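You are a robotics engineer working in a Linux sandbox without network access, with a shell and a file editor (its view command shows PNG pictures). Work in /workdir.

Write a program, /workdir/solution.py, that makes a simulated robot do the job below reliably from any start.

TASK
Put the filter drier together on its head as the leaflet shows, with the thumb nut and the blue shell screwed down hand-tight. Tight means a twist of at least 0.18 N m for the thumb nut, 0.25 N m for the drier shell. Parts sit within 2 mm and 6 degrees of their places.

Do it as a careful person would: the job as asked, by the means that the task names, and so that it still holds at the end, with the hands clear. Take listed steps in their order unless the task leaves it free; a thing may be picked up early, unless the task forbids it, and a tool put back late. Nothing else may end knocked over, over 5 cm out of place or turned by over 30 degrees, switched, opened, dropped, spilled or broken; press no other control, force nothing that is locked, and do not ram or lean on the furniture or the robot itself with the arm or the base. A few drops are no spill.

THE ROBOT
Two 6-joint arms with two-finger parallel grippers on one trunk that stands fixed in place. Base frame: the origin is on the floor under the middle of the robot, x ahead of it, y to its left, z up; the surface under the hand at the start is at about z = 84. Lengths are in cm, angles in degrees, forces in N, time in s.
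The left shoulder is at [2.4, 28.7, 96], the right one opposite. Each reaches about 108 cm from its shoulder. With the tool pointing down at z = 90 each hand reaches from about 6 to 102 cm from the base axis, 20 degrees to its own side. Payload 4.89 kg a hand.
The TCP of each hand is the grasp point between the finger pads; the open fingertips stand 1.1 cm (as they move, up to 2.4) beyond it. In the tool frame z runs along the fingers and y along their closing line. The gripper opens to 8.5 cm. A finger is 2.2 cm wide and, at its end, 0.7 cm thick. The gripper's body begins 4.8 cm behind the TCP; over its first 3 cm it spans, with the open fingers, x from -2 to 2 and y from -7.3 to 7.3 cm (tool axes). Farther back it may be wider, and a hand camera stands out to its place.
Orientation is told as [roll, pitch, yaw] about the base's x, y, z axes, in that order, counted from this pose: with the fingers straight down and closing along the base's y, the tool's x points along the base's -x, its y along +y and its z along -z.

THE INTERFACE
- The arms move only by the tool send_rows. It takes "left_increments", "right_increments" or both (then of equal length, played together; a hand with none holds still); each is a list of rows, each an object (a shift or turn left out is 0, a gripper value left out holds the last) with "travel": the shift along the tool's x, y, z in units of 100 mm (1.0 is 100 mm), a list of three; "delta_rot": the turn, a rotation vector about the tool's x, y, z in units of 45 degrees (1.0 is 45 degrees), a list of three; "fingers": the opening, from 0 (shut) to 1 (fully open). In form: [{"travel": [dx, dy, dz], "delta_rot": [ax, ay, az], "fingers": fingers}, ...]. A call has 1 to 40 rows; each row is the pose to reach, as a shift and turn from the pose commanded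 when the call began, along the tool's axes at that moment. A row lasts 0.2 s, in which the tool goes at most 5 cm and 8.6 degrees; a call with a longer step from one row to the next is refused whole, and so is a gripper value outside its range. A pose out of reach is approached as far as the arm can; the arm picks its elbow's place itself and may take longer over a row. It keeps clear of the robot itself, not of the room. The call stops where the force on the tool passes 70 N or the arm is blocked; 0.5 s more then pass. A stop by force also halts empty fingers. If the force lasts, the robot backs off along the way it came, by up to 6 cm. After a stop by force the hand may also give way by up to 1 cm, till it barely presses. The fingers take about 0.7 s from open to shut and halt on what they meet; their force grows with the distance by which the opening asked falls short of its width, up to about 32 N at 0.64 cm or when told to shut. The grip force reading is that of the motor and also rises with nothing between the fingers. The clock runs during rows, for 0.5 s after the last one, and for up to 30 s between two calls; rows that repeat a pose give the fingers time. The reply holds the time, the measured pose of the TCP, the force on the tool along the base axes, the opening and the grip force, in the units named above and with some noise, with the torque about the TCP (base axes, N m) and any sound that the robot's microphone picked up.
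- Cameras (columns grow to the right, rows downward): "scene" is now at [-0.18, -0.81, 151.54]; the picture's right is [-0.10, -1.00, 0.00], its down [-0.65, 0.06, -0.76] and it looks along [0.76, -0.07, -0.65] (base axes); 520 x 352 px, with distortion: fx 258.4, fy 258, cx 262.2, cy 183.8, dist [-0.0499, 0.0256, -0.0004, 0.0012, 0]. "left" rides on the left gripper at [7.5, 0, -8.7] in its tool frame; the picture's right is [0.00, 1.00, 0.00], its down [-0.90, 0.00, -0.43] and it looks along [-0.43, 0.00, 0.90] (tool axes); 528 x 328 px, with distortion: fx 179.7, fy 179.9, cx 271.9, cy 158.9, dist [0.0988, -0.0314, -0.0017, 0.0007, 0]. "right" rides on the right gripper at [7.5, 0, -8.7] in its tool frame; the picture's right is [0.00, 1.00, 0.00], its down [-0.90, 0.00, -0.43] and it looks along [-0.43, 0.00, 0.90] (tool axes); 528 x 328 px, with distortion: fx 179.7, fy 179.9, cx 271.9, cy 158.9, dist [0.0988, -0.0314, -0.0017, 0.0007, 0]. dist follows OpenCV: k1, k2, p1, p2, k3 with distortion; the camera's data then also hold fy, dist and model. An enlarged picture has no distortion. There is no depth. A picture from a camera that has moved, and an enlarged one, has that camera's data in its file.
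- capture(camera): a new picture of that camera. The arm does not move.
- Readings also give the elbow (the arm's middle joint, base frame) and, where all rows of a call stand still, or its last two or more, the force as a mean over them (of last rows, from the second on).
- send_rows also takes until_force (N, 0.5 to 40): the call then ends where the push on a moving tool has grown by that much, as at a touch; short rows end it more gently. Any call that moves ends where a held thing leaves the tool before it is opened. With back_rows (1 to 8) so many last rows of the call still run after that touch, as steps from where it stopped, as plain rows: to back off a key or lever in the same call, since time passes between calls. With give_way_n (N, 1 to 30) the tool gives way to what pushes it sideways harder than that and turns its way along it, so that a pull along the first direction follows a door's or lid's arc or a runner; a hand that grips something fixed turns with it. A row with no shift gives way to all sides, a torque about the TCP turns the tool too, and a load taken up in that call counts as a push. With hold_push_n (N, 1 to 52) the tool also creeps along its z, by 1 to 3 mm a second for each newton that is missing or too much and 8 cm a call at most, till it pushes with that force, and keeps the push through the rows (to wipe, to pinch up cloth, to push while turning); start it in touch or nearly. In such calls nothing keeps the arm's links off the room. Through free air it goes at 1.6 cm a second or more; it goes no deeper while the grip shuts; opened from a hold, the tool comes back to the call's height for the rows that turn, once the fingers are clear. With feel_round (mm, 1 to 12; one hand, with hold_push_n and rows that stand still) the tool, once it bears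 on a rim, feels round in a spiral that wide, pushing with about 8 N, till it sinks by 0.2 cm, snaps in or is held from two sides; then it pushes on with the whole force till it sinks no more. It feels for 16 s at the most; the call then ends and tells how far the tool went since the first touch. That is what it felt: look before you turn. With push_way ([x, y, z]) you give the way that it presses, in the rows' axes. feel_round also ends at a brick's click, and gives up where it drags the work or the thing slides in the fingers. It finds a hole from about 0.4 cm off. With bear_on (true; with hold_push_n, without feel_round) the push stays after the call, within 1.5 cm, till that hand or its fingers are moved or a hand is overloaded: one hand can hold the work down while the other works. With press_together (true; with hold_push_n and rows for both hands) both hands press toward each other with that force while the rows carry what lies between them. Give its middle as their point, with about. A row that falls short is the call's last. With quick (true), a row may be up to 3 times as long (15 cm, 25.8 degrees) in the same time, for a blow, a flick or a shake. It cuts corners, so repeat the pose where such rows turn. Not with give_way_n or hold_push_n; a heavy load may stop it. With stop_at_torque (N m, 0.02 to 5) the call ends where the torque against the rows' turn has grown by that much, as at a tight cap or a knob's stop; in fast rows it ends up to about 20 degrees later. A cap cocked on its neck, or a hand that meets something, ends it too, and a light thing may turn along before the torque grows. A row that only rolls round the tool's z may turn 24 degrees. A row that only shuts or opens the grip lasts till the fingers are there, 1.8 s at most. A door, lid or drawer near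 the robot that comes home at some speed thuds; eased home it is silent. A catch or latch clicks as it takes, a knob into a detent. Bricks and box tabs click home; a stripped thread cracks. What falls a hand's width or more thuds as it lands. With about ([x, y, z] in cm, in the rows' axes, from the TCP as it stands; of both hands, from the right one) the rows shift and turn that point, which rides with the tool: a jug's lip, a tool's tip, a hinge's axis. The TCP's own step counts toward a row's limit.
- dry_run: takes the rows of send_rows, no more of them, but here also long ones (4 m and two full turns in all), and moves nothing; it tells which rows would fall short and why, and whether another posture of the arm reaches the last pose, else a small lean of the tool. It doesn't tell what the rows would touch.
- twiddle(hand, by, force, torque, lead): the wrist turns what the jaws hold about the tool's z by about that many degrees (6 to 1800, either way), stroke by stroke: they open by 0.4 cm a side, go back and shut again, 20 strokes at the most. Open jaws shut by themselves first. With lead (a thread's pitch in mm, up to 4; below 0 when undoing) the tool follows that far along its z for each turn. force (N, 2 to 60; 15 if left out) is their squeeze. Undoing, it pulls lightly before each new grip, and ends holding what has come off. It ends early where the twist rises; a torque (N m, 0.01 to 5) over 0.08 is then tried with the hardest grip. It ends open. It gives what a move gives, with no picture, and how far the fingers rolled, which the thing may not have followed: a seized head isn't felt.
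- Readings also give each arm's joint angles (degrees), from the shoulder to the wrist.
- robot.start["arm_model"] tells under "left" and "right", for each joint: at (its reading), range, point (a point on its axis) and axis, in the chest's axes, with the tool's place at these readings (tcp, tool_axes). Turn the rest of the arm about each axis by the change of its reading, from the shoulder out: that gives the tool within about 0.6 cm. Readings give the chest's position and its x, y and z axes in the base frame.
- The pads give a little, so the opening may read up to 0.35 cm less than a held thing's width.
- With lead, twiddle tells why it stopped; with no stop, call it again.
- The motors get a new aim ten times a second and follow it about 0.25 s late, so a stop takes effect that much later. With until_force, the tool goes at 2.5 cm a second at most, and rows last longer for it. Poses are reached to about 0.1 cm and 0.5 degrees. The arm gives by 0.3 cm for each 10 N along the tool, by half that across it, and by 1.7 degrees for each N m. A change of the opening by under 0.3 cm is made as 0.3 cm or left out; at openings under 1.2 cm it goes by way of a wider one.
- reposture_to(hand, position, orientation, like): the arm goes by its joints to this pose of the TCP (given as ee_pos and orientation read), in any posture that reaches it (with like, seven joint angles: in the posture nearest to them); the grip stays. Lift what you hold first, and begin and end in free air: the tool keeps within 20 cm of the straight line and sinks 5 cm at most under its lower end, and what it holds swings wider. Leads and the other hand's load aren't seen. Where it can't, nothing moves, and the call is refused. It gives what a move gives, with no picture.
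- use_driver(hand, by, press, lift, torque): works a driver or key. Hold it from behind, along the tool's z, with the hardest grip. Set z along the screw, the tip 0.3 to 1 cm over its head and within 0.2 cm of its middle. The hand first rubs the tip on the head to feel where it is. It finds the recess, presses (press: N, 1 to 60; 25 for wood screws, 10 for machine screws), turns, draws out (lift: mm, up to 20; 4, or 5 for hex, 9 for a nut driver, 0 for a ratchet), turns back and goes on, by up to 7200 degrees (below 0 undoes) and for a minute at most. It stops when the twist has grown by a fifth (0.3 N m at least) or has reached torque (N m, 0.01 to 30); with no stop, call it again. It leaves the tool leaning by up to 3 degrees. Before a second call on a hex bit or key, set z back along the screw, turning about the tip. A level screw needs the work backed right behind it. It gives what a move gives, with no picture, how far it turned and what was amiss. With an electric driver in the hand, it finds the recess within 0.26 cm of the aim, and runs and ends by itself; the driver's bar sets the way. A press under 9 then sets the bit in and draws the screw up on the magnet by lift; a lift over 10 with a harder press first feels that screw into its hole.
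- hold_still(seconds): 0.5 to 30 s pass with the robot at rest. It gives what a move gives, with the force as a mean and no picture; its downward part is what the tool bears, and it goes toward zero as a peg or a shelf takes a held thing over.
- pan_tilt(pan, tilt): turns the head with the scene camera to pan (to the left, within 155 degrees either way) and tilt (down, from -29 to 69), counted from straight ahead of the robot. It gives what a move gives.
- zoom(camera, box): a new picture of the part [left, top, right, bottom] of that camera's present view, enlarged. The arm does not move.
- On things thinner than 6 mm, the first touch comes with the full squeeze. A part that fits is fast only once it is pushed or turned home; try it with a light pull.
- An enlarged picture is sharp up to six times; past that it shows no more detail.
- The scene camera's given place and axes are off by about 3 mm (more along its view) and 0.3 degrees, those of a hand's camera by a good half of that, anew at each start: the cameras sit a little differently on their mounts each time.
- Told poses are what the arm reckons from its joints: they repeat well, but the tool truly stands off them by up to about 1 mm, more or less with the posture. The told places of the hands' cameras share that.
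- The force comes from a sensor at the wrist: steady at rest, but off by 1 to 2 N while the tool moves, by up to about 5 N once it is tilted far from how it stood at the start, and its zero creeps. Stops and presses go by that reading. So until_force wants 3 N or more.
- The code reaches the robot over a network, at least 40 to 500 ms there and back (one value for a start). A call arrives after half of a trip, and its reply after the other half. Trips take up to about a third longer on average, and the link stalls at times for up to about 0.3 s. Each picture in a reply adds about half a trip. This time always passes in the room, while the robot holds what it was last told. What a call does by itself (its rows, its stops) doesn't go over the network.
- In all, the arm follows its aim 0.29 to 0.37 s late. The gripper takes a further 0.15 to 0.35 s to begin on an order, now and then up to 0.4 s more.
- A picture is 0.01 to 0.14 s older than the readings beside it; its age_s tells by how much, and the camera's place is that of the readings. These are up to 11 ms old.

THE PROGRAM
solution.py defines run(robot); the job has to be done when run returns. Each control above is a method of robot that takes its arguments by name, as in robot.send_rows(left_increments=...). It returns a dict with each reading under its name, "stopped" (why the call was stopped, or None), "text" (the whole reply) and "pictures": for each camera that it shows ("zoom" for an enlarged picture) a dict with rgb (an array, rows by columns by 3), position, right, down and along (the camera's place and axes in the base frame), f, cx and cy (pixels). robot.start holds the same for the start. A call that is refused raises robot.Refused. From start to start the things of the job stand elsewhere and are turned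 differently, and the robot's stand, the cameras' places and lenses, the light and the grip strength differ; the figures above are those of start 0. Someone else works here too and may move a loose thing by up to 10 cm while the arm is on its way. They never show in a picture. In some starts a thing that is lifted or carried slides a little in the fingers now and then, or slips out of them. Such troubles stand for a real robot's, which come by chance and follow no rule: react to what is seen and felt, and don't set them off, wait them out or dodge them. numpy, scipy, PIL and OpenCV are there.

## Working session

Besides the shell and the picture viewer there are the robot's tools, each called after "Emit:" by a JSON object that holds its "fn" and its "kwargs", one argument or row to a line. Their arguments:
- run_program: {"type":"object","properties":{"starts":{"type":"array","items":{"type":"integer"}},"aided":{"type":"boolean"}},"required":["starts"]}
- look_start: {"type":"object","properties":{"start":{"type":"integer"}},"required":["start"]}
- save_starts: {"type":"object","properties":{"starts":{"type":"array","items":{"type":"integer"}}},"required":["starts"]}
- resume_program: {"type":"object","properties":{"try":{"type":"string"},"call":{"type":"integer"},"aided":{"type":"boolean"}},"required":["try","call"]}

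Start 0 reads:
time: 0.0
left_ee_pos: [43.92, 17.89, 122.31]
left_orientation: [0.0, 0.0, 0.0]
left_wrist_force: [0.0, 0.0, 0.0]
left_moment: [0.0, 0.0, 0.0]
left_opening: 8.52
left_grip_force: 0.0
left_joint angles: [15.1, -7.4, 0.0, 85.1, 77.7, 89.9, 15.1]
left_elbow: [0.58, 42.7, 138.2]
right_ee_pos: [55.17, -28.54, 118.03]
right_orientation: [0.1, 0.0, -0.1]
right_wrist_force: [0.0, 0.0, 0.0]
right_moment: [0.0, 0.0, 0.0]
right_opening: 8.52
right_grip_force: 0.1
right_joint angles: [0.0, 0.2, 0.0, 84.4, 84.6, 89.9, 0.1]
right_elbow: [6.11, -41.29, 138.5]
chest position: [0.01, -0.0, 95.98]
chest axes: [[1.0, -0.0002, 0.0], [0.0002, 1.0, 0.0], [0.0, 0.0, 1.0]]
head pan, tilt: [-5.5, 40.7]
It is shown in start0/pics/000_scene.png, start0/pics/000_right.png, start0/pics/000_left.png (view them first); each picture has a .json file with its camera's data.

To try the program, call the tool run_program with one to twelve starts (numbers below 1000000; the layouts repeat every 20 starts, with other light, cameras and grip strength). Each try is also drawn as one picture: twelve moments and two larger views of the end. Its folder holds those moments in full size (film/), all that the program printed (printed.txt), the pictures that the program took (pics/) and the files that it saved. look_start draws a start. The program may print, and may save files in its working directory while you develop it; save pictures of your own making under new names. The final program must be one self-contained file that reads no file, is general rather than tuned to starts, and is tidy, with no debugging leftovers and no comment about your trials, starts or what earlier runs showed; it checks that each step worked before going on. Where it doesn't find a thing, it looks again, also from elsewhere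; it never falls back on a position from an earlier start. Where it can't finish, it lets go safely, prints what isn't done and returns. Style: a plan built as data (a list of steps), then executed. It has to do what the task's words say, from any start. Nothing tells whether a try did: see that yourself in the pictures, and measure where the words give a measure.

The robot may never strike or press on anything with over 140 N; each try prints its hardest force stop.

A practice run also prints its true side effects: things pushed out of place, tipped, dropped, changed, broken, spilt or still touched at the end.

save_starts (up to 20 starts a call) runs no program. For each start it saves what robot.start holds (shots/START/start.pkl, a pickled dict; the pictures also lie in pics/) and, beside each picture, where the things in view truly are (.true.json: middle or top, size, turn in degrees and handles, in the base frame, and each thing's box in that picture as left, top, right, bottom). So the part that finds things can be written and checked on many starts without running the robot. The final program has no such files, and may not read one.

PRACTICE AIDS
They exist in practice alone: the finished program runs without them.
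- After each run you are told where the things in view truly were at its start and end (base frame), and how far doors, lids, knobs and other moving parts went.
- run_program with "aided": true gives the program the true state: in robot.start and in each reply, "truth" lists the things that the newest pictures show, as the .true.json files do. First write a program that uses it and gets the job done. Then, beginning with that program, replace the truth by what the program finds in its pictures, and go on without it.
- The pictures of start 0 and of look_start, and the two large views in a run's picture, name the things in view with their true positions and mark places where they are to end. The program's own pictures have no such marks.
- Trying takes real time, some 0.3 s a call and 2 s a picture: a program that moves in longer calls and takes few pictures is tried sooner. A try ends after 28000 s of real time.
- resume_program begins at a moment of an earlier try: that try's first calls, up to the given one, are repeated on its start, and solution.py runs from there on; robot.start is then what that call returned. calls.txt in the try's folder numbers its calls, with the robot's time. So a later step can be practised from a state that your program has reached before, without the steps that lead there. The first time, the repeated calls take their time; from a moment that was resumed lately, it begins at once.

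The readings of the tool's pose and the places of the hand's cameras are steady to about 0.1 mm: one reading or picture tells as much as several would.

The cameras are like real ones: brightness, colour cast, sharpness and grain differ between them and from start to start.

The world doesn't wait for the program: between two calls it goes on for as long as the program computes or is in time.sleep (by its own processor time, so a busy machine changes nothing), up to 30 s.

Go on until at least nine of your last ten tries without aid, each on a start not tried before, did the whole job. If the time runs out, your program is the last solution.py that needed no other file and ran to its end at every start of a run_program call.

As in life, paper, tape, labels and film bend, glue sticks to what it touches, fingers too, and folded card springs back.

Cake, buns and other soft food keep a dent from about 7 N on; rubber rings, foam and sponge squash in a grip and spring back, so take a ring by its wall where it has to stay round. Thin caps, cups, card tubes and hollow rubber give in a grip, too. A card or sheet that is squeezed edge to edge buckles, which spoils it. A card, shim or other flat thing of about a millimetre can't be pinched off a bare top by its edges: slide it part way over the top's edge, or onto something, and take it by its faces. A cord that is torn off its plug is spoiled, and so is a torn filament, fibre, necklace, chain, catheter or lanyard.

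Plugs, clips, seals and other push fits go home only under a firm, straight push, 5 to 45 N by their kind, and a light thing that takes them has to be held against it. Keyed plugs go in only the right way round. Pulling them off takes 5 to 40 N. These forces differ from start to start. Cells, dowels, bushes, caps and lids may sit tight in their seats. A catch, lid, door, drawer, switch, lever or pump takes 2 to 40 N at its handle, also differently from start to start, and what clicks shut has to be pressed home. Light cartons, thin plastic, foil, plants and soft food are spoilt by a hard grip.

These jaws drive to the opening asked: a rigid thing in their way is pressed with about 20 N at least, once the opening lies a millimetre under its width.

```bash
cd /workdir; ls -laR . | head -50; cat start0/pics/*.json; nproc; free -g; python3 -V
```

```text
.:
total 16
drwxr-xr-x  4 agent agent 4096 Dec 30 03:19 .
drwxr-xr-x 22 root  root  4096 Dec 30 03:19 ..
drwxr-xr-x  2 agent agent 4096 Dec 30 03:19 pics
drwxr-xr-x  3 agent agent 4096 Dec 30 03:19 start0

./pics:
total 8
drwxr-xr-x 2 agent agent 4096 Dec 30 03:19 .
drwxr-xr-x 4 agent agent 4096 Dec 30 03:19 ..

./start0:
total 12
drwxr-xr-x 3 agent agent 4096 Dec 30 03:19 .
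drwxr-xr-x 4 agent agent 4096 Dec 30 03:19 ..
drwxr-xr-x 2 agent agent 4096 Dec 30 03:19 pics

./start0/pics:
total 760
drwxr-xr-x 2 agent agent   4096 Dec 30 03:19 .
drwxr-xr-x 3 agent agent   4096 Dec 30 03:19 ..
-rw-r--r-- 1 agent agent    274 Jan  1  1970 000_left.json
-rw-r--r-- 1 agent agent 264375 Jan  1  1970 000_left.png
-rw-r--r-- 1 agent agent    272 Jan  1  1970 000_right.json
-rw-r--r-- 1 agent agent 218471 Jan  1  1970 000_right.png
-rw-r--r-- 1 agent agent    276 Jan  1  1970 000_scene.json
-rw-r--r-- 1 agent agent 266476 Jan  1  1970 000_scene.png
{"position": [36.35, 17.89, 131.03], "right": [-0.0015, 1.0, -0.0013], "down": [0.9034, 0.0019, 0.4288], "along": [0.4288, -0.0005, -0.9034], "f": 179.7, "cx": 271.9, "cy": 158.9, "fy": 179.9, "dist": [0.0988, -0.0314, -0.0017, 0.0007, 0], "model": "radial", "age_s": 0.074}{"position": [47.61, -28.52, 126.72], "right": [-0.0004, 1.0, 0.0013], "down": [0.9031, -0.0002, 0.4295], "along": [0.4294, 0.0014, -0.9031], "f": 179.7, "cx": 271.9, "cy": 158.9, "fy": 179.9, "dist": [0.0988, -0.0314, -0.0017, 0.0007, 0], "model": "radial", "age_s": 0.1}{"position": [-0.18, -0.81, 151.54], "right": [-0.0958, -0.9954, 0.0], "down": [-0.6485, 0.0624, -0.7587], "along": [0.7552, -0.0727, -0.6515], "f": 258.4, "cx": 262.2, "cy": 183.8, "fy": 258.0, "dist": [-0.0499, 0.0256, -0.0004, 0.0012, 0], "model": "radial", "age_s": 0.098}2
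               total        used        free      shared  buff/cache   available
Mem:               3           0           3           0           0           3
Swap:              0           0           0
Python 3.13.15
```

View /workdir/start0/pics/000_scene.png

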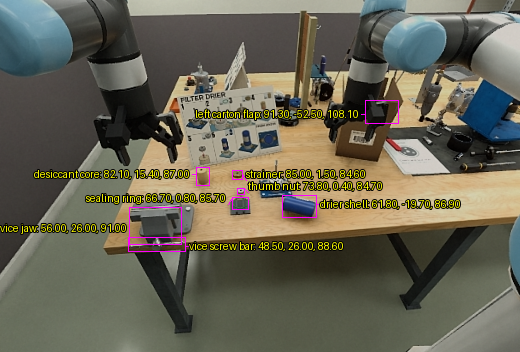

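View /workdir/start0/pics/000_right.png

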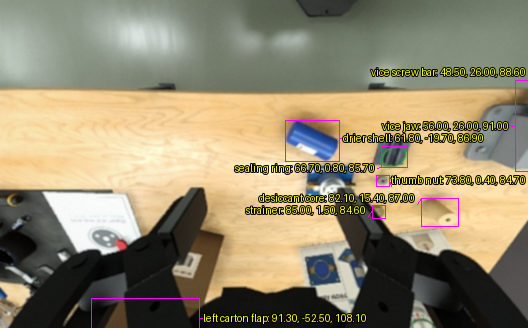

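View /workdir/start0/pics/000_left.png

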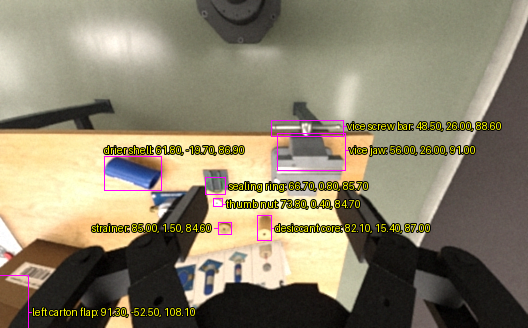

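Emit:
{"fn": "save_starts", "kwargs": {
  "starts": [0,1,2,3,4,5,6,7,8,9,10,11,12,13,14,15,16,17,18,19]
}}

```text
shots/0: start.pkl, pics/000_scene.true.json, pics/000_right.true.json, pics/000_left.true.json
shots/1: start.pkl, pics/000_scene.true.json, pics/000_right.true.json, pics/000_left.true.json
shots/2: start.pkl, pics/000_scene.true.json, pics/000_right.true.json, pics/000_left.true.json
shots/3: start.pkl, pics/000_scene.true.json, pics/000_right.true.json, pics/000_left.true.json
shots/4: start.pkl, pics/000_scene.true.json, pics/000_right.true.json, pics/000_left.true.json
shots/5: start.pkl, pics/000_scene.true.json, pics/000_right.true.json, pics/000_left.true.json
shots/6: start.pkl, pics/000_scene.true.json, pics/000_right.true.json, pics/000_left.true.json
shots/7: start.pkl, pics/000_scene.true.json, pics/000_right.true.json, pics/000_left.true.json
shots/8: start.pkl, pics/000_scene.true.json, pics/000_right.true.json, pics/000_left.true.json
shots/9: start.pkl, pics/000_scene.true.json, pics/000_right.true.json, pics/000_left.true.json
shots/10: start.pkl, pics/000_scene.true.json, pics/000_right.true.json, pics/000_left.true.json
shots/11: start.pkl, pics/000_scene.true.json, pics/000_right.true.json, pics/000_left.true.json
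shots/12: start.pkl, pics/000_scene.true.json, pics/000_right.true.json, pics/000_left.true.json
shots/13: start.pkl, pics/000_scene.true.json, pics/000_right.true.json, pics/000_left.true.json
shots/14: start.pkl, pics/000_scene.true.json, pics/000_right.true.json, pics/000_left.true.json
shots/15: start.pkl, pics/000_scene.true.json, pics/000_right.true.json, pics/000_left.true.json
shots/16: start.pkl, pics/000_scene.true.json, pics/000_right.true.json, pics/000_left.true.json
shots/17: start.pkl, pics/000_scene.true.json, pics/000_right.true.json, pics/000_left.true.json
shots/18: start.pkl, pics/000_scene.true.json, pics/000_right.true.json, pics/000_left.true.json
shots/19: start.pkl, pics/000_scene.true.json, pics/000_right.true.json, pics/000_left.true.json
```

Emit:
{"fn": "look_start", "kwargs": {
  "start": 1
}}

```text
time: 0.0
left_ee_pos: [44.03, 17.61, 123.79]
left_orientation: [0.0, 0.0, 0.0]
left_wrist_force: [0.0, 0.0, 0.0]
left_moment: [0.0, 0.0, 0.0]
left_opening: 8.52
left_grip_force: 0.0
left_joint angles: [15.3, -6.5, 0.0, 82.1, 75.6, 90.0, 15.3]
left_elbow: [1.19, 42.61, 138.19]
right_ee_pos: [54.03, -25.05, 119.12]
right_orientation: [0.0, 0.0, 0.0]
right_wrist_force: [0.0, 0.0, 0.0]
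right_moment: [0.0, 0.0, 0.0]
right_opening: 8.52
right_grip_force: 0.0
right_joint angles: [4.2, 0.3, 0.0, 82.6, 83.0, 90.0, 4.2]
right_elbow: [6.21, -41.31, 138.49]
chest position: [-0.02, -0.01, 96.0]
chest axes: [[1.0, -0.0002, 0.0], [0.0002, 1.0, 0.0], [0.0, 0.0, 1.0]]
head pan, tilt: [-2.7, 48.2]
pictures: runs/002_start1/pics/000_scene.png, runs/002_start1/pics/000_right.png, runs/002_start1/pics/000_left.png
```

```bash
cd /workdir; cat shots/0/pics/000_scene.true.json; echo; cat shots/0/pics/000_left.true.json | head -c 1500; python3 -c "
import pickle
d=pickle.load(open('shots/0/start.pkl','rb'))
for k,v in d.items():
    if k=='pictures': 
        for c,p in v.items(): print(c,{a:(b if a!='rgb' else b.shape) for a,b in p.items()})
    else: print(k,':',v)
"
```

```text
{"time_s": 0.0, "things": [{"name": "sealing ring", "centre": [66.7, 0.8, 85.7], "size": [5.8, 5.8, 0.4], "yaw": -87.0, "tilt": 0, "foot_top_z": [85.5, 85.9], "box": [232, 197, 248, 209]}, {"name": "strainer", "centre": [85.0, 1.5, 84.6], "size": [4.3, 4.3, 1.2], "yaw": -39.0, "tilt": 0, "foot_top_z": [84.0, 85.2], "box": [232, 170, 242, 179]}, {"name": "desiccant core", "centre": [82.1, 15.4, 87.0], "size": [4.2, 4.2, 6.0], "yaw": -147.0, "tilt": 0, "foot_top_z": [84.0, 90.0], "box": [196, 167, 209, 185]}, {"name": "thumb nut", "centre": [73.8, 0.4, 84.7], "size": [2.6, 2.6, 1.3], "yaw": -122.0, "tilt": 0, "foot_top_z": [84.0, 85.3], "box": [237, 188, 244, 194]}, {"name": "drier shell", "centre": [61.8, -19.7, 86.9], "size": [5.8, 5.8, 10.9], "yaw": -116.0, "tilt": 90, "foot_top_z": [84.0, 89.8], "box": [282, 195, 316, 217]}, {"name": "vice jaw", "centre": [56.0, 26.0, 91.0], "moves": "slides", "axis": [-1.0, 0.0, 0.0], "now": 0.0, "shut_open": [0.0, 8.0], "box": [129, 207, 181, 244]}, {"name":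 "vice screw bar", "centre": [48.5, 26.0, 88.6], "handles": [[48.3, 26.0, 88.6]], "moves": "turns", "axis": [-1.0, 0.0, 0.0], "pivot": [50.1, 26.0, 88.6], "now": 0.0, "shut_open": [0.0, 200.0], "box": [128, 237, 185, 251]}, {"name": "left carton flap", "centre": [91.3, -52.5, 108.1], "handles": [[90.6, -52.3, 112.4]], "moves": "turns", "axis": [-0.34, -0.94, 0.0], "pivot": [92.1, -52.8, 103.7], "now": 100.0, "shut_open": [0.0, 190.0], "box": [365, 100, 398, 123]}]}
{"time_s": 0.0, "things": [{"name": "sealing ring", "centre": [66.7, 0.8, 85.7], "size": [5.8, 5.8, 0.4], "yaw": -87.0, "tilt": 0, "foot_top_z": [85.5, 85.9], "box": [205, 177, 225, 194]}, {"name": "strainer", "centre": [85.0, 1.5, 84.6], "size": [4.3, 4.3, 1.2], "yaw": -39.0, "tilt": 0, "foot_top_z": [84.0, 85.2], "box": [218, 222, 231, 234]}, {"name": "desiccant core", "centre": [82.1, 15.4, 87.0], "size": [4.2, 4.2, 6.0], "yaw": -147.0, "tilt": 0, "foot_top_z": [84.0, 90.0], "box": [257, 215, 271, 240]}, {"name": "thumb nut", "centre": [73.8, 0.4, 84.7], "size": [2.6, 2.6, 1.3], "yaw": -122.0, "tilt": 0, "foot_top_z": [84.0, 85.3], "box": [213, 198, 222, 206]}, {"name": "drier shell", "centre": [61.8, -19.7, 86.9], "size": [5.8, 5.8, 10.9], "yaw": -116.0, "tilt": 90, "foot_top_z": [84.0, 89.8], "box": [104, 156, 161, 190]}, {"name": "vice jaw", "centre": [56.0, 26.0, 91.0], "moves": "slides", "axis": [-1.0, 0.0, 0.0], "now": 0.0, "shut_open": [0.0, 8.0], "box": [277, 133, 345, 170]}, {"name": "vice screw bar", "centre": [48.5, 26.0, 88.6], "handles": [[48.3, 26.0, 88.6]], "moves": "turns", "axis": [-1.0, 0.0, 0.0], "pivot": [50.1, 26.0, 88.6], "now": 0.0, "shut_open": [0.0, 200.0], "box": [271, 120, 343, 136]}, {"name": "left carton flap", "centre": [91.3, -52.5, 108.1], "handles": [[90.6, -52.3, 112.4]], "moves":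 "turns", "axis": [-0.34, -0.94, 0.0], "pivot": [92.1, -52.8, 103.7], "now": 100.0, "shut_open": [0.0, 190.0], "box": [-22, 275, 28, 349]}]}stopped : None
text : time: 0.0
left_ee_pos: [43.92, 17.89, 122.31]
left_orientation: [0.0, 0.0, 0.0]
left_wrist_force: [0.0, 0.0, 0.0]
left_moment: [0.0, 0.0, 0.0]
left_opening: 8.52
left_grip_force: 0.0
left_joint angles: [15.1, -7.4, 0.0, 85.1, 77.7, 89.9, 15.1]
left_elbow: [0.58, 42.7, 138.2]
right_ee_pos: [55.17, -28.54, 118.03]
right_orientation: [0.1, 0.0, -0.1]
right_wrist_force: [0.0, 0.0, 0.0]
right_moment: [0.0, 0.0, 0.0]
right_opening: 8.52
right_grip_force: 0.1
right_joint angles: [0.0, 0.2, 0.0, 84.4, 84.6, 89.9, 0.1]
right_elbow: [6.11, -41.29, 138.5]
chest position: [0.01, -0.0, 95.98]
chest axes: [[1.0, -0.0002, 0.0], [0.0002, 1.0, 0.0], [0.0, 0.0, 1.0]]
head pan, tilt: [-5.5, 40.7]
time : 0.0
left_ee_pos : [43.92, 17.89, 122.31]
left_orientation : [0.0, 0.0, 0.0]
left_wrist_force : [0.0, 0.0, 0.0]
left_moment : [0.0, 0.0, 0.0]
left_opening : 8.52
left_grip_force : 0.0
left_joint angles : [15.1, -7.4, 0.0, 85.1, 77.7, 89.9, 15.1]
left_elbow : [0.58, 42.7, 138.2]
right_ee_pos : [55.17, -28.54, 118.03]
right_orientation : [0.1, 0.0, -0.1]
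right_wrist_force : [0.0, 0.0, 0.0]
right_moment : [0.0, 0.0, 0.0]
right_opening : 8.52
right_grip_force : 0.1
right_joint angles : [0.0, 0.2, 0.0, 84.4, 84.6, 89.9, 0.1]
right_elbow : [6.11, -41.29, 138.5]
chest position : [0.01, -0.0, 95.98]
chest axes : [[1.0, -0.0002, 0.0], [0.0002, 1.0, 0.0], [0.0, 0.0, 1.0]]
head pan, tilt : [-5.5, 40.7]
scene {'position': array([ -0.18,  -0.81, 151.54]), 'right': array([-0.0958, -0.9954,  0.    ]), 'down': array([-0.6485,  0.0624, -0.7587]), 'along': array([ 0.7552, -0.0727, -0.6515]), 'f': 258.4, 'cx': 262.2, 'cy': 183.8, 'fy': 258.0, 'dist': array([-0.0499,  0.0256, -0.0004,  0.0012,  0.    ]), 'model': 'radial', 'age_s': 0.098, 'rgb': (352, 520, 3)}
right {'position': array([ 47.61, -28.52, 126.72]), 'right': array([-4.0e-04,  1.0e+00,  1.3e-03]), 'down': array([ 9.031e-01, -2.000e-04,  4.295e-01]), 'along': array([ 0.4294,  0.0014, -0.9031]), 'f': 179.7, 'cx': 271.9, 'cy': 158.9, 'fy': 179.9, 'dist': array([ 0.0988, -0.0314, -0.0017,  0.0007,  0.    ]), 'model': 'radial', 'age_s': 0.1, 'rgb': (328, 528, 3)}
left {'position': array([ 36.35,  17.89, 131.03]), 'right': array([-0.0015,  1.    , -0.0013]), 'down': array([0.9034, 0.0019, 0.4288]), 'along': array([ 4.288e-01, -5.000e-04, -9.034e-01]), 'f': 179.7, 'cx': 271.9, 'cy': 158.9, 'fy': 179.9, 'dist': array([ 0.0988, -0.0314, -0.0017,  0.0007,  0.    ]), 'model': 'radial', 'age_s': 0.074, 'rgb': (328, 528, 3)}
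arm_model : {'left': {'at': [15.07, -7.35, 0.0, 85.06, 77.7, 89.95, 15.08], 'range': [[-170.0, 170.0], [-95.0, 112.0], [0.0, 0.0], [2.0, 164.0], [-66.0, 273.0], [-170.0, 170.0], [-175.0, 175.0]], 'point': [[6.0, 42.0, 0.0], [2.41, 28.67, 0.0], [2.41, 28.67, 0.0], [0.57, 42.74, 42.15], [37.55, 32.78, 50.5], [34.25, 20.51, 50.5], [43.9, 17.9, 40.49]], 'axis': [[0.0, 0.0, -1.0], [0.2601, 0.9656, 0.0], [0.0, 0.0, 0.0], [0.2601, 0.9656, 0.0], [-0.2601, -0.9656, 0.0], [0.9656, -0.2601, -0.0001], [0.0004, 0.0009, 1.0]], 'slides': [False, False, False, False, False, False, False], 'tcp': [43.89, 17.89, 26.29], 'tool_axes': [[-1.0, -0.0001, 0.0004], [-0.0001, 1.0, -0.0009], [-0.0004, -0.0009, -1.0]]}, 'right': {'at': [0.01, 0.19, 0.0, 84.35, 84.56, 89.89, 0.07], 'range': [[-170.0, 170.0], [-95.0, 112.0], [0.0, 0.0], [2.0, 164.0], [-66.0, 273.0], [-170.0, 170.0], [-175.0, 175.0]], 'point': [[6.0, -42.0, 0.0], [6.0, -28.2, 0.0], [6.0, -28.2, 0.0], [6.14, -41.3, 42.5], [45.17, -41.3, 46.23], [45.17, -28.6, 46.23], [55.17, -28.58, 36.23]], 'axis': [[0.0, 0.0, 1.0], [-0.0001, 1.0, 0.0], [0.0, 0.0, 0.0], [-0.0001, 1.0, 0.0], [0.0001, -1.0, 0.0], [-1.0, -0.0001, -0.0002], [0.0002, 0.0019, -1.0]], 'slides': [False, False, False, False, False, False, False], 'tcp': [55.17, -28.55, 22.02], 'tool_axes': [[-1.0, 0.0011, -0.0002], [0.0011, 1.0, 0.0019], [0.0002, 0.0019, -1.0]]}}
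```

View /workdir/runs/002_start1/pics/000_scene.png

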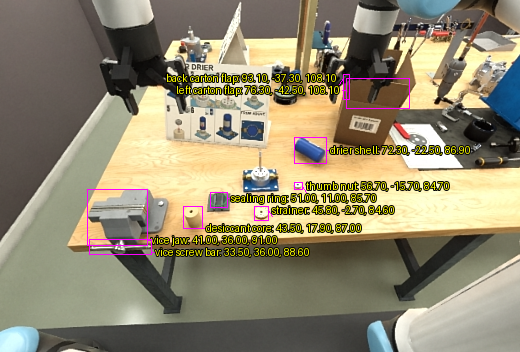

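```bash
cd /workdir; cat > solution.py <<'E'
def run(robot):
    for box in ([160,55,275,150],[230,140,290,200],[285,130,335,170],[200,185,240,220],[175,200,210,235],[245,200,280,225],[285,175,315,195],[160,55,220,105],[215,55,275,105],[160,100,220,150],[215,100,275,150]):
        r=robot.zoom(camera="scene",box=box)
        p=r['pictures']['zoom']
        print({k:(v if k!='rgb' else v.shape) for k,v in p.items()})
    print(r['text'])
E
python3 - <<'E'
import json
for s in range(20):
    seen={}
    for c in ('scene','left','right'):
        for t in json.load(open(f'/workdir/shots/{s}/pics/000_{c}.true.json'))['things']:
            seen[t['name']]=t
    print(s)
    for n,t in seen.items():
        print('   ',n,t['centre'],t.get('size'),t.get('yaw'),t.get('tilt'))
E
```

```text
0
    sealing ring [66.7, 0.8, 85.7] [5.8, 5.8, 0.4] -87.0 0
    strainer [85.0, 1.5, 84.6] [4.3, 4.3, 1.2] -39.0 0
    desiccant core [82.1, 15.4, 87.0] [4.2, 4.2, 6.0] -147.0 0
    thumb nut [73.8, 0.4, 84.7] [2.6, 2.6, 1.3] -122.0 0
    drier shell [61.8, -19.7, 86.9] [5.8, 5.8, 10.9] -116.0 90
    vice jaw [56.0, 26.0, 91.0] None None None
    vice screw bar [48.5, 26.0, 88.6] None None None
    left carton flap [91.3, -52.5, 108.1] None None None
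1
    sealing ring [51.0, 11.0, 85.7] [5.8, 5.8, 0.4] -90.0 0
    strainer [45.8, -2.7, 84.6] [4.3, 4.3, 1.2] -153.0 0
    desiccant core [43.5, 17.9, 87.0] [4.2, 4.2, 6.0] -75.0 0
    thumb nut [56.7, -15.7, 84.7] [2.6, 2.6, 1.3] 154.0 0
    drier shell [72.3, -22.5, 86.9] [5.8, 5.8, 10.9] -137.0 90
    left carton flap [76.3, -42.5, 108.1] None None None
    vice jaw [41.0, 36.0, 91.0] None None None
    vice screw bar [33.5, 36.0, 88.6] None None None
    back carton flap [93.1, -37.3, 108.1] None None None
2
    sealing ring [51.2, 15.5, 85.7] [5.8, 5.8, 0.4] -91.0 0
    strainer [53.3, -17.6, 84.6] [4.3, 4.3, 1.2] -47.0 0
    desiccant core [47.5, -1.5, 87.0] [4.2, 4.2, 6.0] 90.0 0
    thumb nut [61.7, 15.9, 84.7] [2.6, 2.6, 1.3] -177.0 0
    drier shell [41.3, 10.0, 86.9] [5.8, 5.8, 10.9] -53.0 90
    left carton flap [76.3, -37.5, 108.1] None None None
    vice jaw [41.0, 41.0, 91.0] None None None
    vice screw bar [33.5, 41.0, 88.6] None None None
    back carton flap [93.1, -32.3, 108.1] None None None
3
    sealing ring [66.0, 11.0, 85.7] [5.8, 5.8, 0.4] -90.0 0
    strainer [63.8, -0.7, 84.6] [4.3, 4.3, 1.2] 90.0 0
    desiccant core [80.6, 7.0, 87.0] [4.2, 4.2, 6.0] -126.0 0
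    thumb nut [57.9, -3.5, 84.7] [2.6, 2.6, 1.3] -177.0 0
    drier shell [76.8, -13.6, 86.9] [5.8, 5.8, 10.9] 157.0 90
    vice jaw [56.0, 36.0, 91.0] None None None
    vice screw bar [48.5, 36.0, 88.6] None None None
4
    sealing ring [55.9, 5.8, 85.7] [5.8, 5.8, 0.4] -93.0 0
    strainer [52.3, -15.8, 84.6] [4.3, 4.3, 1.2] 82.0 0
    desiccant core [57.3, 16.7, 87.0] [4.2, 4.2, 6.0] 136.0 0
    thumb nut [54.4, -9.6, 84.7] [2.6, 2.6, 1.3] 116.0 0
    drier shell [76.9, 1.3, 86.9] [5.8, 5.8, 10.9] 141.0 90
    vice jaw [46.0, 31.0, 91.0] None None None
    vice screw bar [38.5, 31.0, 88.6] None None None
    left carton flap [81.3, -47.5, 108.1] None None None
5
    sealing ring [51.0, 21.0, 85.7] [5.8, 5.8, 0.4] -90.0 0
    strainer [48.8, 14.2, 84.6] [4.3, 4.3, 1.2] -29.0 0
    desiccant core [53.7, -2.7, 87.0] [4.2, 4.2, 6.0] 18.0 0
    thumb nut [47.0, 7.4, 84.7] [2.6, 2.6, 1.3] 14.0 0
    drier shell [51.8, -13.0, 86.9] [5.8, 5.8, 10.9] 33.0 90
    left carton flap [76.3, -32.5, 108.1] None None None
    vice jaw [41.0, 46.0, 91.0] None None None
    vice screw bar [33.5, 46.0, 88.6] None None None
    back carton flap [93.1, -27.3, 108.1] None None None
    front carton flap [86.1, -46.8, 108.3] None None None
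6
    sealing ring [61.0, 6.0, 85.7] [5.8, 5.8, 0.4] -90.0 0
    strainer [51.7, -2.5, 84.6] [4.3, 4.3, 1.2] -78.0 0
    desiccant core [60.1, -16.8, 87.0] [4.2, 4.2, 6.0] -170.0 0
    thumb nut [77.1, -16.9, 84.7] [2.6, 2.6, 1.3] 13.0 0
    drier shell [72.5, -29.2, 86.9] [5.8, 5.8, 10.9] -56.0 90
    left carton flap [86.3, -47.5, 108.1] None None None
    vice jaw [51.0, 31.0, 91.0] None None None
    vice screw bar [43.5, 31.0, 88.6] None None None
    back carton flap [103.1, -42.3, 108.1] None None None
7
    sealing ring [60.2, 16.3, 85.7] [5.8, 5.8, 0.4] -89.0 0
    strainer [75.0, 25.1, 84.6] [4.3, 4.3, 1.2] 11.0 0
    desiccant core [57.2, 2.2, 87.0] [4.2, 4.2, 6.0] -94.0 0
    thumb nut [69.1, 11.3, 84.7] [2.6, 2.6, 1.3] -122.0 0
    drier shell [58.8, -8.7, 86.9] [5.8, 5.8, 10.9] -104.0 90
    vice jaw [51.0, 41.0, 91.0] None None None
    vice screw bar [43.5, 41.0, 88.6] None None None
8
    sealing ring [71.0, 6.0, 85.7] [5.8, 5.8, 0.4] -90.0 0
    strainer [82.1, 17.8, 84.6] [4.3, 4.3, 1.2] -131.0 0
    desiccant core [88.6, -2.0, 87.0] [4.2, 4.2, 6.0] 94.0 0
    thumb nut [64.4, -4.4, 84.7] [2.6, 2.6, 1.3] 122.0 0
    drier shell [83.0, 5.6, 86.9] [5.8, 5.8, 10.9] 176.0 90
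    vice jaw [61.0, 31.0, 91.0] None None None
    vice screw bar [53.5, 31.0, 88.6] None None None
9
    sealing ring [51.3, 10.5, 85.7] [5.8, 5.8, 0.4] -87.0 0
    strainer [53.6, 20.3, 84.6] [4.3, 4.3, 1.2] -124.0 0
    desiccant core [67.2, 0.5, 87.0] [4.2, 4.2, 6.0] 133.0 0
    thumb nut [59.6, 7.1, 84.7] [2.6, 2.6, 1.3] 113.0 0
    drier shell [53.3, -13.5, 86.9] [5.8, 5.8, 10.9] -42.0 90
    vice jaw [41.0, 36.0, 91.0] None None None
    vice screw bar [33.5, 36.0, 88.6] None None None
    left carton flap [76.3, -42.5, 108.1] None None None
10
    sealing ring [51.0, 21.0, 85.7] [5.8, 5.8, 0.4] -90.0 0
    strainer [65.3, 25.1, 84.6] [4.3, 4.3, 1.2] 146.0 0
    desiccant core [47.5, 8.2, 87.0] [4.2, 4.2, 6.0] -29.0 0
    thumb nut [61.3, 17.1, 84.7] [2.6, 2.6, 1.3] -61.0 0
    drier shell [73.2, 12.9, 86.9] [5.8, 5.8, 10.9] -133.0 90
    vice jaw [41.0, 46.0, 91.0] None None None
    vice screw bar [33.5, 46.0, 88.6] None None None
11
    sealing ring [55.9, 11.3, 85.7] [5.8, 5.8, 0.4] -84.0 0
    strainer [65.4, -21.9, 84.6] [4.3, 4.3, 1.2] 154.0 0
    desiccant core [49.3, -3.5, 87.0] [4.2, 4.2, 6.0] 48.0 0
    thumb nut [48.3, 19.5, 84.7] [2.6, 2.6, 1.3] 163.0 0
    drier shell [53.5, -28.0, 86.9] [5.8, 5.8, 10.9] -35.0 90
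    left carton flap [81.3, -42.5, 108.1] None None None
    vice jaw [46.0, 36.0, 91.0] None None None
    vice screw bar [38.5, 36.0, 88.6] None None None
12
    sealing ring [65.8, 10.3, 85.7] [5.8, 5.8, 0.4] -93.0 0
    strainer [59.4, 1.9, 84.6] [4.3, 4.3, 1.2] 47.0 0
    desiccant core [87.4, 2.3, 87.0] [4.2, 4.2, 6.0] -163.0 0
    thumb nut [62.0, -5.2, 84.7] [2.6, 2.6, 1.3] -177.0 0
    drier shell [75.9, 11.8, 86.9] [5.8, 5.8, 10.9] 67.0 90
    vice jaw [56.0, 36.0, 91.0] None None None
    vice screw bar [48.5, 36.0, 88.6] None None None
13
    sealing ring [56.0, 16.0, 85.7] [5.8, 5.8, 0.4] -90.0 0
    strainer [64.4, 17.7, 84.6] [4.3, 4.3, 1.2] 164.0 0
    desiccant core [49.9, 23.7, 87.0] [4.2, 4.2, 6.0] 69.0 0
    thumb nut [75.2, -0.5, 84.7] [2.6, 2.6, 1.3] 15.0 0
    drier shell [59.9, -12.9, 86.9] [5.8, 5.8, 10.9] -19.0 90
    vice jaw [46.0, 41.0, 91.0] None None None
    vice screw bar [38.5, 41.0, 88.6] None None None
14
    sealing ring [65.8, 16.5, 85.7] [5.8, 5.8, 0.4] -89.0 0
    strainer [78.2, 16.5, 84.6] [4.3, 4.3, 1.2] -170.0 0
    desiccant core [58.0, 13.7, 87.0] [4.2, 4.2, 6.0] -90.0 0
    thumb nut [85.0, 12.3, 84.7] [2.6, 2.6, 1.3] 72.0 0
    drier shell [61.3, 0.3, 86.9] [5.8, 5.8, 10.9] -127.0 90
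    vice jaw [56.0, 41.0, 91.0] None None None
    vice screw bar [48.5, 41.0, 88.6] None None None
15
    sealing ring [61.0, 5.2, 85.7] [5.8, 5.8, 0.4] -91.0 0
    strainer [58.1, -2.4, 84.6] [4.3, 4.3, 1.2] 90.0 0
    desiccant core [73.7, 11.1, 87.0] [4.2, 4.2, 6.0] 90.0 0
    thumb nut [71.0, 2.2, 84.7] [2.6, 2.6, 1.3] 87.0 0
    drier shell [73.5, -17.0, 86.9] [5.8, 5.8, 10.9] 5.0 90
    vice jaw [51.0, 31.0, 91.0] None None None
    vice screw bar [43.5, 31.0, 88.6] None None None
    left carton flap [86.3, -47.5, 108.1] None None None
16
    sealing ring [71.0, 16.0, 85.7] [5.8, 5.8, 0.4] -90.0 0
    strainer [87.9, 15.1, 84.6] [4.3, 4.3, 1.2] 1.0 0
    desiccant core [71.8, 8.3, 87.0] [4.2, 4.2, 6.0] -76.0 0
    thumb nut [69.1, -7.7, 84.7] [2.6, 2.6, 1.3] -50.0 0
    drier shell [63.4, 2.9, 86.9] [5.8, 5.8, 10.9] 79.0 90
    vice jaw [61.0, 41.0, 91.0] None None None
    vice screw bar [53.5, 41.0, 88.6] None None None
17
    sealing ring [55.4, 1.3, 85.7] [5.8, 5.8, 0.4] -93.0 0
    strainer [64.0, -0.6, 84.6] [4.3, 4.3, 1.2] 71.0 0
    desiccant core [71.1, 11.5, 87.0] [4.2, 4.2, 6.0] 140.0 0
    thumb nut [73.8, -2.1, 84.7] [2.6, 2.6, 1.3] -3.0 0
    drier shell [67.4, -32.7, 86.9] [5.8, 5.8, 10.9] -29.0 90
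    vice jaw [46.0, 26.0, 91.0] None None None
    vice screw bar [38.5, 26.0, 88.6] None None None
    left carton flap [81.3, -52.5, 108.1] None None None
18
    sealing ring [56.0, 21.1, 85.7] [5.8, 5.8, 0.4] -86.0 0
    strainer [52.6, 6.7, 84.6] [4.3, 4.3, 1.2] 73.0 0
    desiccant core [60.0, 29.9, 87.0] [4.2, 4.2, 6.0] 145.0 0
    thumb nut [71.2, 17.5, 84.7] [2.6, 2.6, 1.3] 138.0 0
    drier shell [51.7, -5.7, 86.9] [5.8, 5.8, 10.9] 156.0 90
    vice jaw [46.0, 46.0, 91.0] None None None
    vice screw bar [38.5, 46.0, 88.6] None None None
19
    sealing ring [61.0, 1.0, 85.7] [5.8, 5.8, 0.4] -90.0 0
    strainer [83.1, -4.0, 84.6] [4.3, 4.3, 1.2] 178.0 0
    desiccant core [55.1, -8.4, 87.0] [4.2, 4.2, 6.0] -70.0 0
    thumb nut [64.0, -27.3, 84.7] [2.6, 2.6, 1.3] 24.0 0
    drier shell [77.8, -23.3, 86.9] [5.8, 5.8, 10.9] -17.0 90
    vice jaw [51.0, 26.0, 91.0] None None None
    vice screw bar [43.5, 26.0, 88.6] None None None
    left carton flap [86.3, -52.5, 108.1] None None None
```

Emit:
{"fn": "run_program", "kwargs": {
  "starts": [1],
  "aided": true
}}

```text
start 1: the program ran to its end; ended at 7 s after 11 calls; force stops 0; side effects: none; picture: runs/003_start1/film.png
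truly, at the start (base frame, cm): sealing ring middle [51.0, 11.0, 85.7], turned -90.0 degrees; strainer middle [45.8, -2.7, 84.6], turned -153.0 degrees; desiccant core middle [43.5, 17.9, 87.0], turned -75.0 degrees; thumb nut middle [56.7, -15.7, 84.7], turned 154.0 degrees; drier shell middle [72.3, -22.5, 86.9], turned -137.0 degrees; left carton flap middle [76.3, -42.5, 108.1], turned to 100.0 degrees (shut 0.0, open 190.0); vice jaw middle [41.0, 36.0, 91.0], slid to 0.0 (shut 0.0, open 8.0); vice screw bar middle [33.5, 36.0, 88.6], turned to 0.0 degrees (shut 0.0, open 200.0); back carton flap middle [93.1, -37.3, 108.1], turned to 104.0 degrees (shut 0.0, open 190.0)
truly, at the end (base frame, cm): sealing ring middle [51.0, 11.0, 85.7], turned -90.0 degrees; strainer middle [45.8, -2.7, 84.6], turned -153.0 degrees; desiccant core middle [43.5, 17.9, 87.0], turned -75.0 degrees; thumb nut middle [56.7, -15.7, 84.7], turned 154.0 degrees; drier shell middle [72.3, -22.5, 86.9], turned -137.0 degrees; left carton flap middle [76.3, -42.5, 108.1], turned to 100.0 degrees (shut 0.0, open 190.0); vice jaw middle [41.0, 36.0, 91.0], slid to 0.0 (shut 0.0, open 8.0); vice screw bar middle [33.5, 36.0, 88.6], turned to 0.0 degrees (shut 0.0, open 200.0); back carton flap middle [93.1, -37.3, 108.1], turned to 104.0 degrees (shut 0.0, open 190.0)
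truly, parts that move: left carton flap turns from 0 (shut) to 190 (open) degrees: 100 at the start, 100 to 100 on the way, 100 at the end; vice jaw slides from 0 (shut) to 80 (open) mm: 0 at the start, 0 to 0 on the way, 0 at the end; vice screw bar turns from 0 (shut) to 200 (open) degrees: 0 at the start, 0 to 0 on the way, 0 at the end; back carton flap turns from 0 (shut) to 190 (open) degrees: 104 at the start, 104 to 104 on the way, 104 at the end
351, -0.667 ]), 'along': array([ 0.6662, -0.0314, -0.7451]), 'f': 1499.3, 'cx': 273.1, 'cy': 257.5, 'age_s': 0.028, 'rgb': (353, 520, 3)}
{'position': array([ -0.74,  -0.37, 150.46]), 'right': array([-0.0471, -0.9989,  0.    ]), 'down': array([-0.7443,  0.0351, -0.667 ]), 'along': array([ 0.6662, -0.0314, -0.7451]), 'f': 2239.2, 'cx': -160.4, 'cy': 473.7, 'age_s': 0.037, 'rgb': (353, 520, 3)}
{'position': array([ -0.74,  -0.37, 150.46]), 'right': array([-0.0471, -0.9989,  0.    ]), 'down': array([-0.7443,  0.0351, -0.667 ]), 'along': array([ 0.6662, -0.0314, -0.7451]), 'f': 2562.2, 'cx': 684.6, 'cy': -12.2, 'age_s': 0.032, 'rgb': (353, 520, 3)}
{'position': array([ -0.74,  -0.37, 150.46]), 'right': array([-0.0471, -0.9989,  0.    ]), 'down': array([-0.7443,  0.0351, -0.667 ]), 'along': array([ 0.6662, -0.0314, -0.7451]), 'f': 2549.8, 'cx': 959.7, 'cy': -162.4, 'age_s': 0.051, 'rgb': (353, 520, 3)}
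{'position': array([ -0.74,  -0.37, 150.46]), 'right': array([-0.0471, -0.9989,  0.    ]), 'down': array([-0.7443,  0.0351, -0.667 ]), 'along': array([ 0.6662, -0.0314, -0.7451]), 'f': 3588.9, 'cx': 255.6, 'cy': -227.4, 'age_s': 0.023, 'rgb': (353, 520, 3)}
{'position': array([ -0.74,  -0.37, 150.46]), 'right': array([-0.0471, -0.9989,  0.    ]), 'down': array([-0.7443,  0.0351, -0.667 ]), 'along': array([ 0.6662, -0.0314, -0.7451]), 'f': 3810.8, 'cx': -304.4, 'cy': 158.5, 'age_s': 0.032, 'rgb': (353, 520, 3)}
{'position': array([ -0.74,  -0.37, 150.46]), 'right': array([-0.0471, -0.9989,  0.    ]), 'down': array([-0.7443,  0.0351, -0.667 ]), 'along': array([ 0.6662, -0.0314, -0.7451]), 'f': 1740.8, 'cx': 759.0, 'cy': 893.2, 'age_s': 0.027, 'rgb': (353, 520, 3)}
{'position': array([ -0.74,  -0.37, 150.46]), 'right': array([-0.0471, -0.9989,  0.    ]), 'down': array([-0.7443,  0.0351, -0.667 ]), 'along': array([ 0.6662, -0.0314, -0.7451]), 'f': 1758.3, 'cx': 380.4, 'cy': 898.0, 'age_s': 0.036, 'rgb': (353, 520, 3)}
{'position': array([ -0.74,  -0.37, 150.46]), 'right': array([-0.0471, -0.9989,  0.    ]), 'down': array([-0.7443,  0.0351, -0.667 ]), 'along': array([ 0.6662, -0.0314, -0.7451]), 'f': 1770.2, 'cx': 764.8, 'cy': 588.0, 'age_s': 0.044, 'rgb': (353, 520, 3)}
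{'position': array([ -0.74,  -0.37, 150.46]), 'right': array([-0.0471, -0.9989,  0.    ]), 'down': array([-0.7443,  0.0351, -0.667 ]), 'along': array([ 0.6662, -0.0314, -0.7451]), 'f': 1782.2, 'cx': 380.9, 'cy': 589.0, 'age_s': 0.05, 'rgb': (353, 520, 3)}
6.97 times; it has an f, cx and cy of its own
```

```bash
cd /workdir; ls runs/003_start1 runs/003_start1/*; cat runs/003_start1/calls.txt
```

```text
runs/003_start1/calls.txt
runs/003_start1/film.png
runs/003_start1/printed.txt
runs/003_start1/solution.py

runs/003_start1:
calls.txt
film
film.png
pics
printed.txt
solution.py

runs/003_start1/film:
00_0s.png
01_0s.png
02_0s.png
03_5s.png
04_5s.png
05_5s.png
06_5s.png
07_5s.png
08_5s.png
09_7s.png
10_7s.png
11_7s.png

runs/003_start1/pics:
000_left.json
000_left.png
000_right.json
000_right.png
000_scene.json
000_scene.png
001_zoom.json
001_zoom.png
002_zoom.json
002_zoom.png
003_zoom.json
003_zoom.png
004_zoom.json
004_zoom.png
005_zoom.json
005_zoom.png
006_zoom.json
006_zoom.png
007_zoom.json
007_zoom.png
008_zoom.json
008_zoom.png
009_zoom.json
009_zoom.png
011_zoom.json
011_zoom.png
012_zoom.json
012_zoom.png
1 0.2 s zoom
2 0.9 s zoom
3 1.5 s zoom
4 2.2 s zoom
5 2.8 s zoom
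6 3.5 s zoom
7 4.2 s zoom
8 4.8 s zoom
9 5.5 s zoom
10 6.1 s zoom
11 6.8 s zoom
```

```bash
cd /workdir; mkdir -p v; cat > mont.py <<'E'
import sys
from PIL import Image
def mont(out, files, cols=2, scale=1):
    ims=[Image.open(f).convert('RGB') for f in files]
    ims=[i.resize((int(i.width*scale),int(i.height*scale)),Image.LANCZOS) for i in ims]
    w=max(i.width for i in ims); h=max(i.height for i in ims)
    rows=(len(ims)+cols-1)//cols
    M=Image.new('RGB',(w*cols,h*rows))
    for k,i in enumerate(ims): M.paste(i,((k%cols)*w,(k//cols)*h))
    M.save(out)
if __name__=='__main__':
    mont(sys.argv[1],sys.argv[4:],int(sys.argv[2]),float(sys.argv[3]))
E
P=runs/003_start1/pics; python3 mont.py v/a.png 2 1.3 $P/008_zoom.png $P/009_zoom.png $P/011_zoom.png $P/012_zoom.png; python3 mont.py v/b.png 3 1 $P/00[2-7]_zoom.png;  python3 mont.py v/c.png 1 2.5 $P/001_zoom.png
```

```text
(no output)
```

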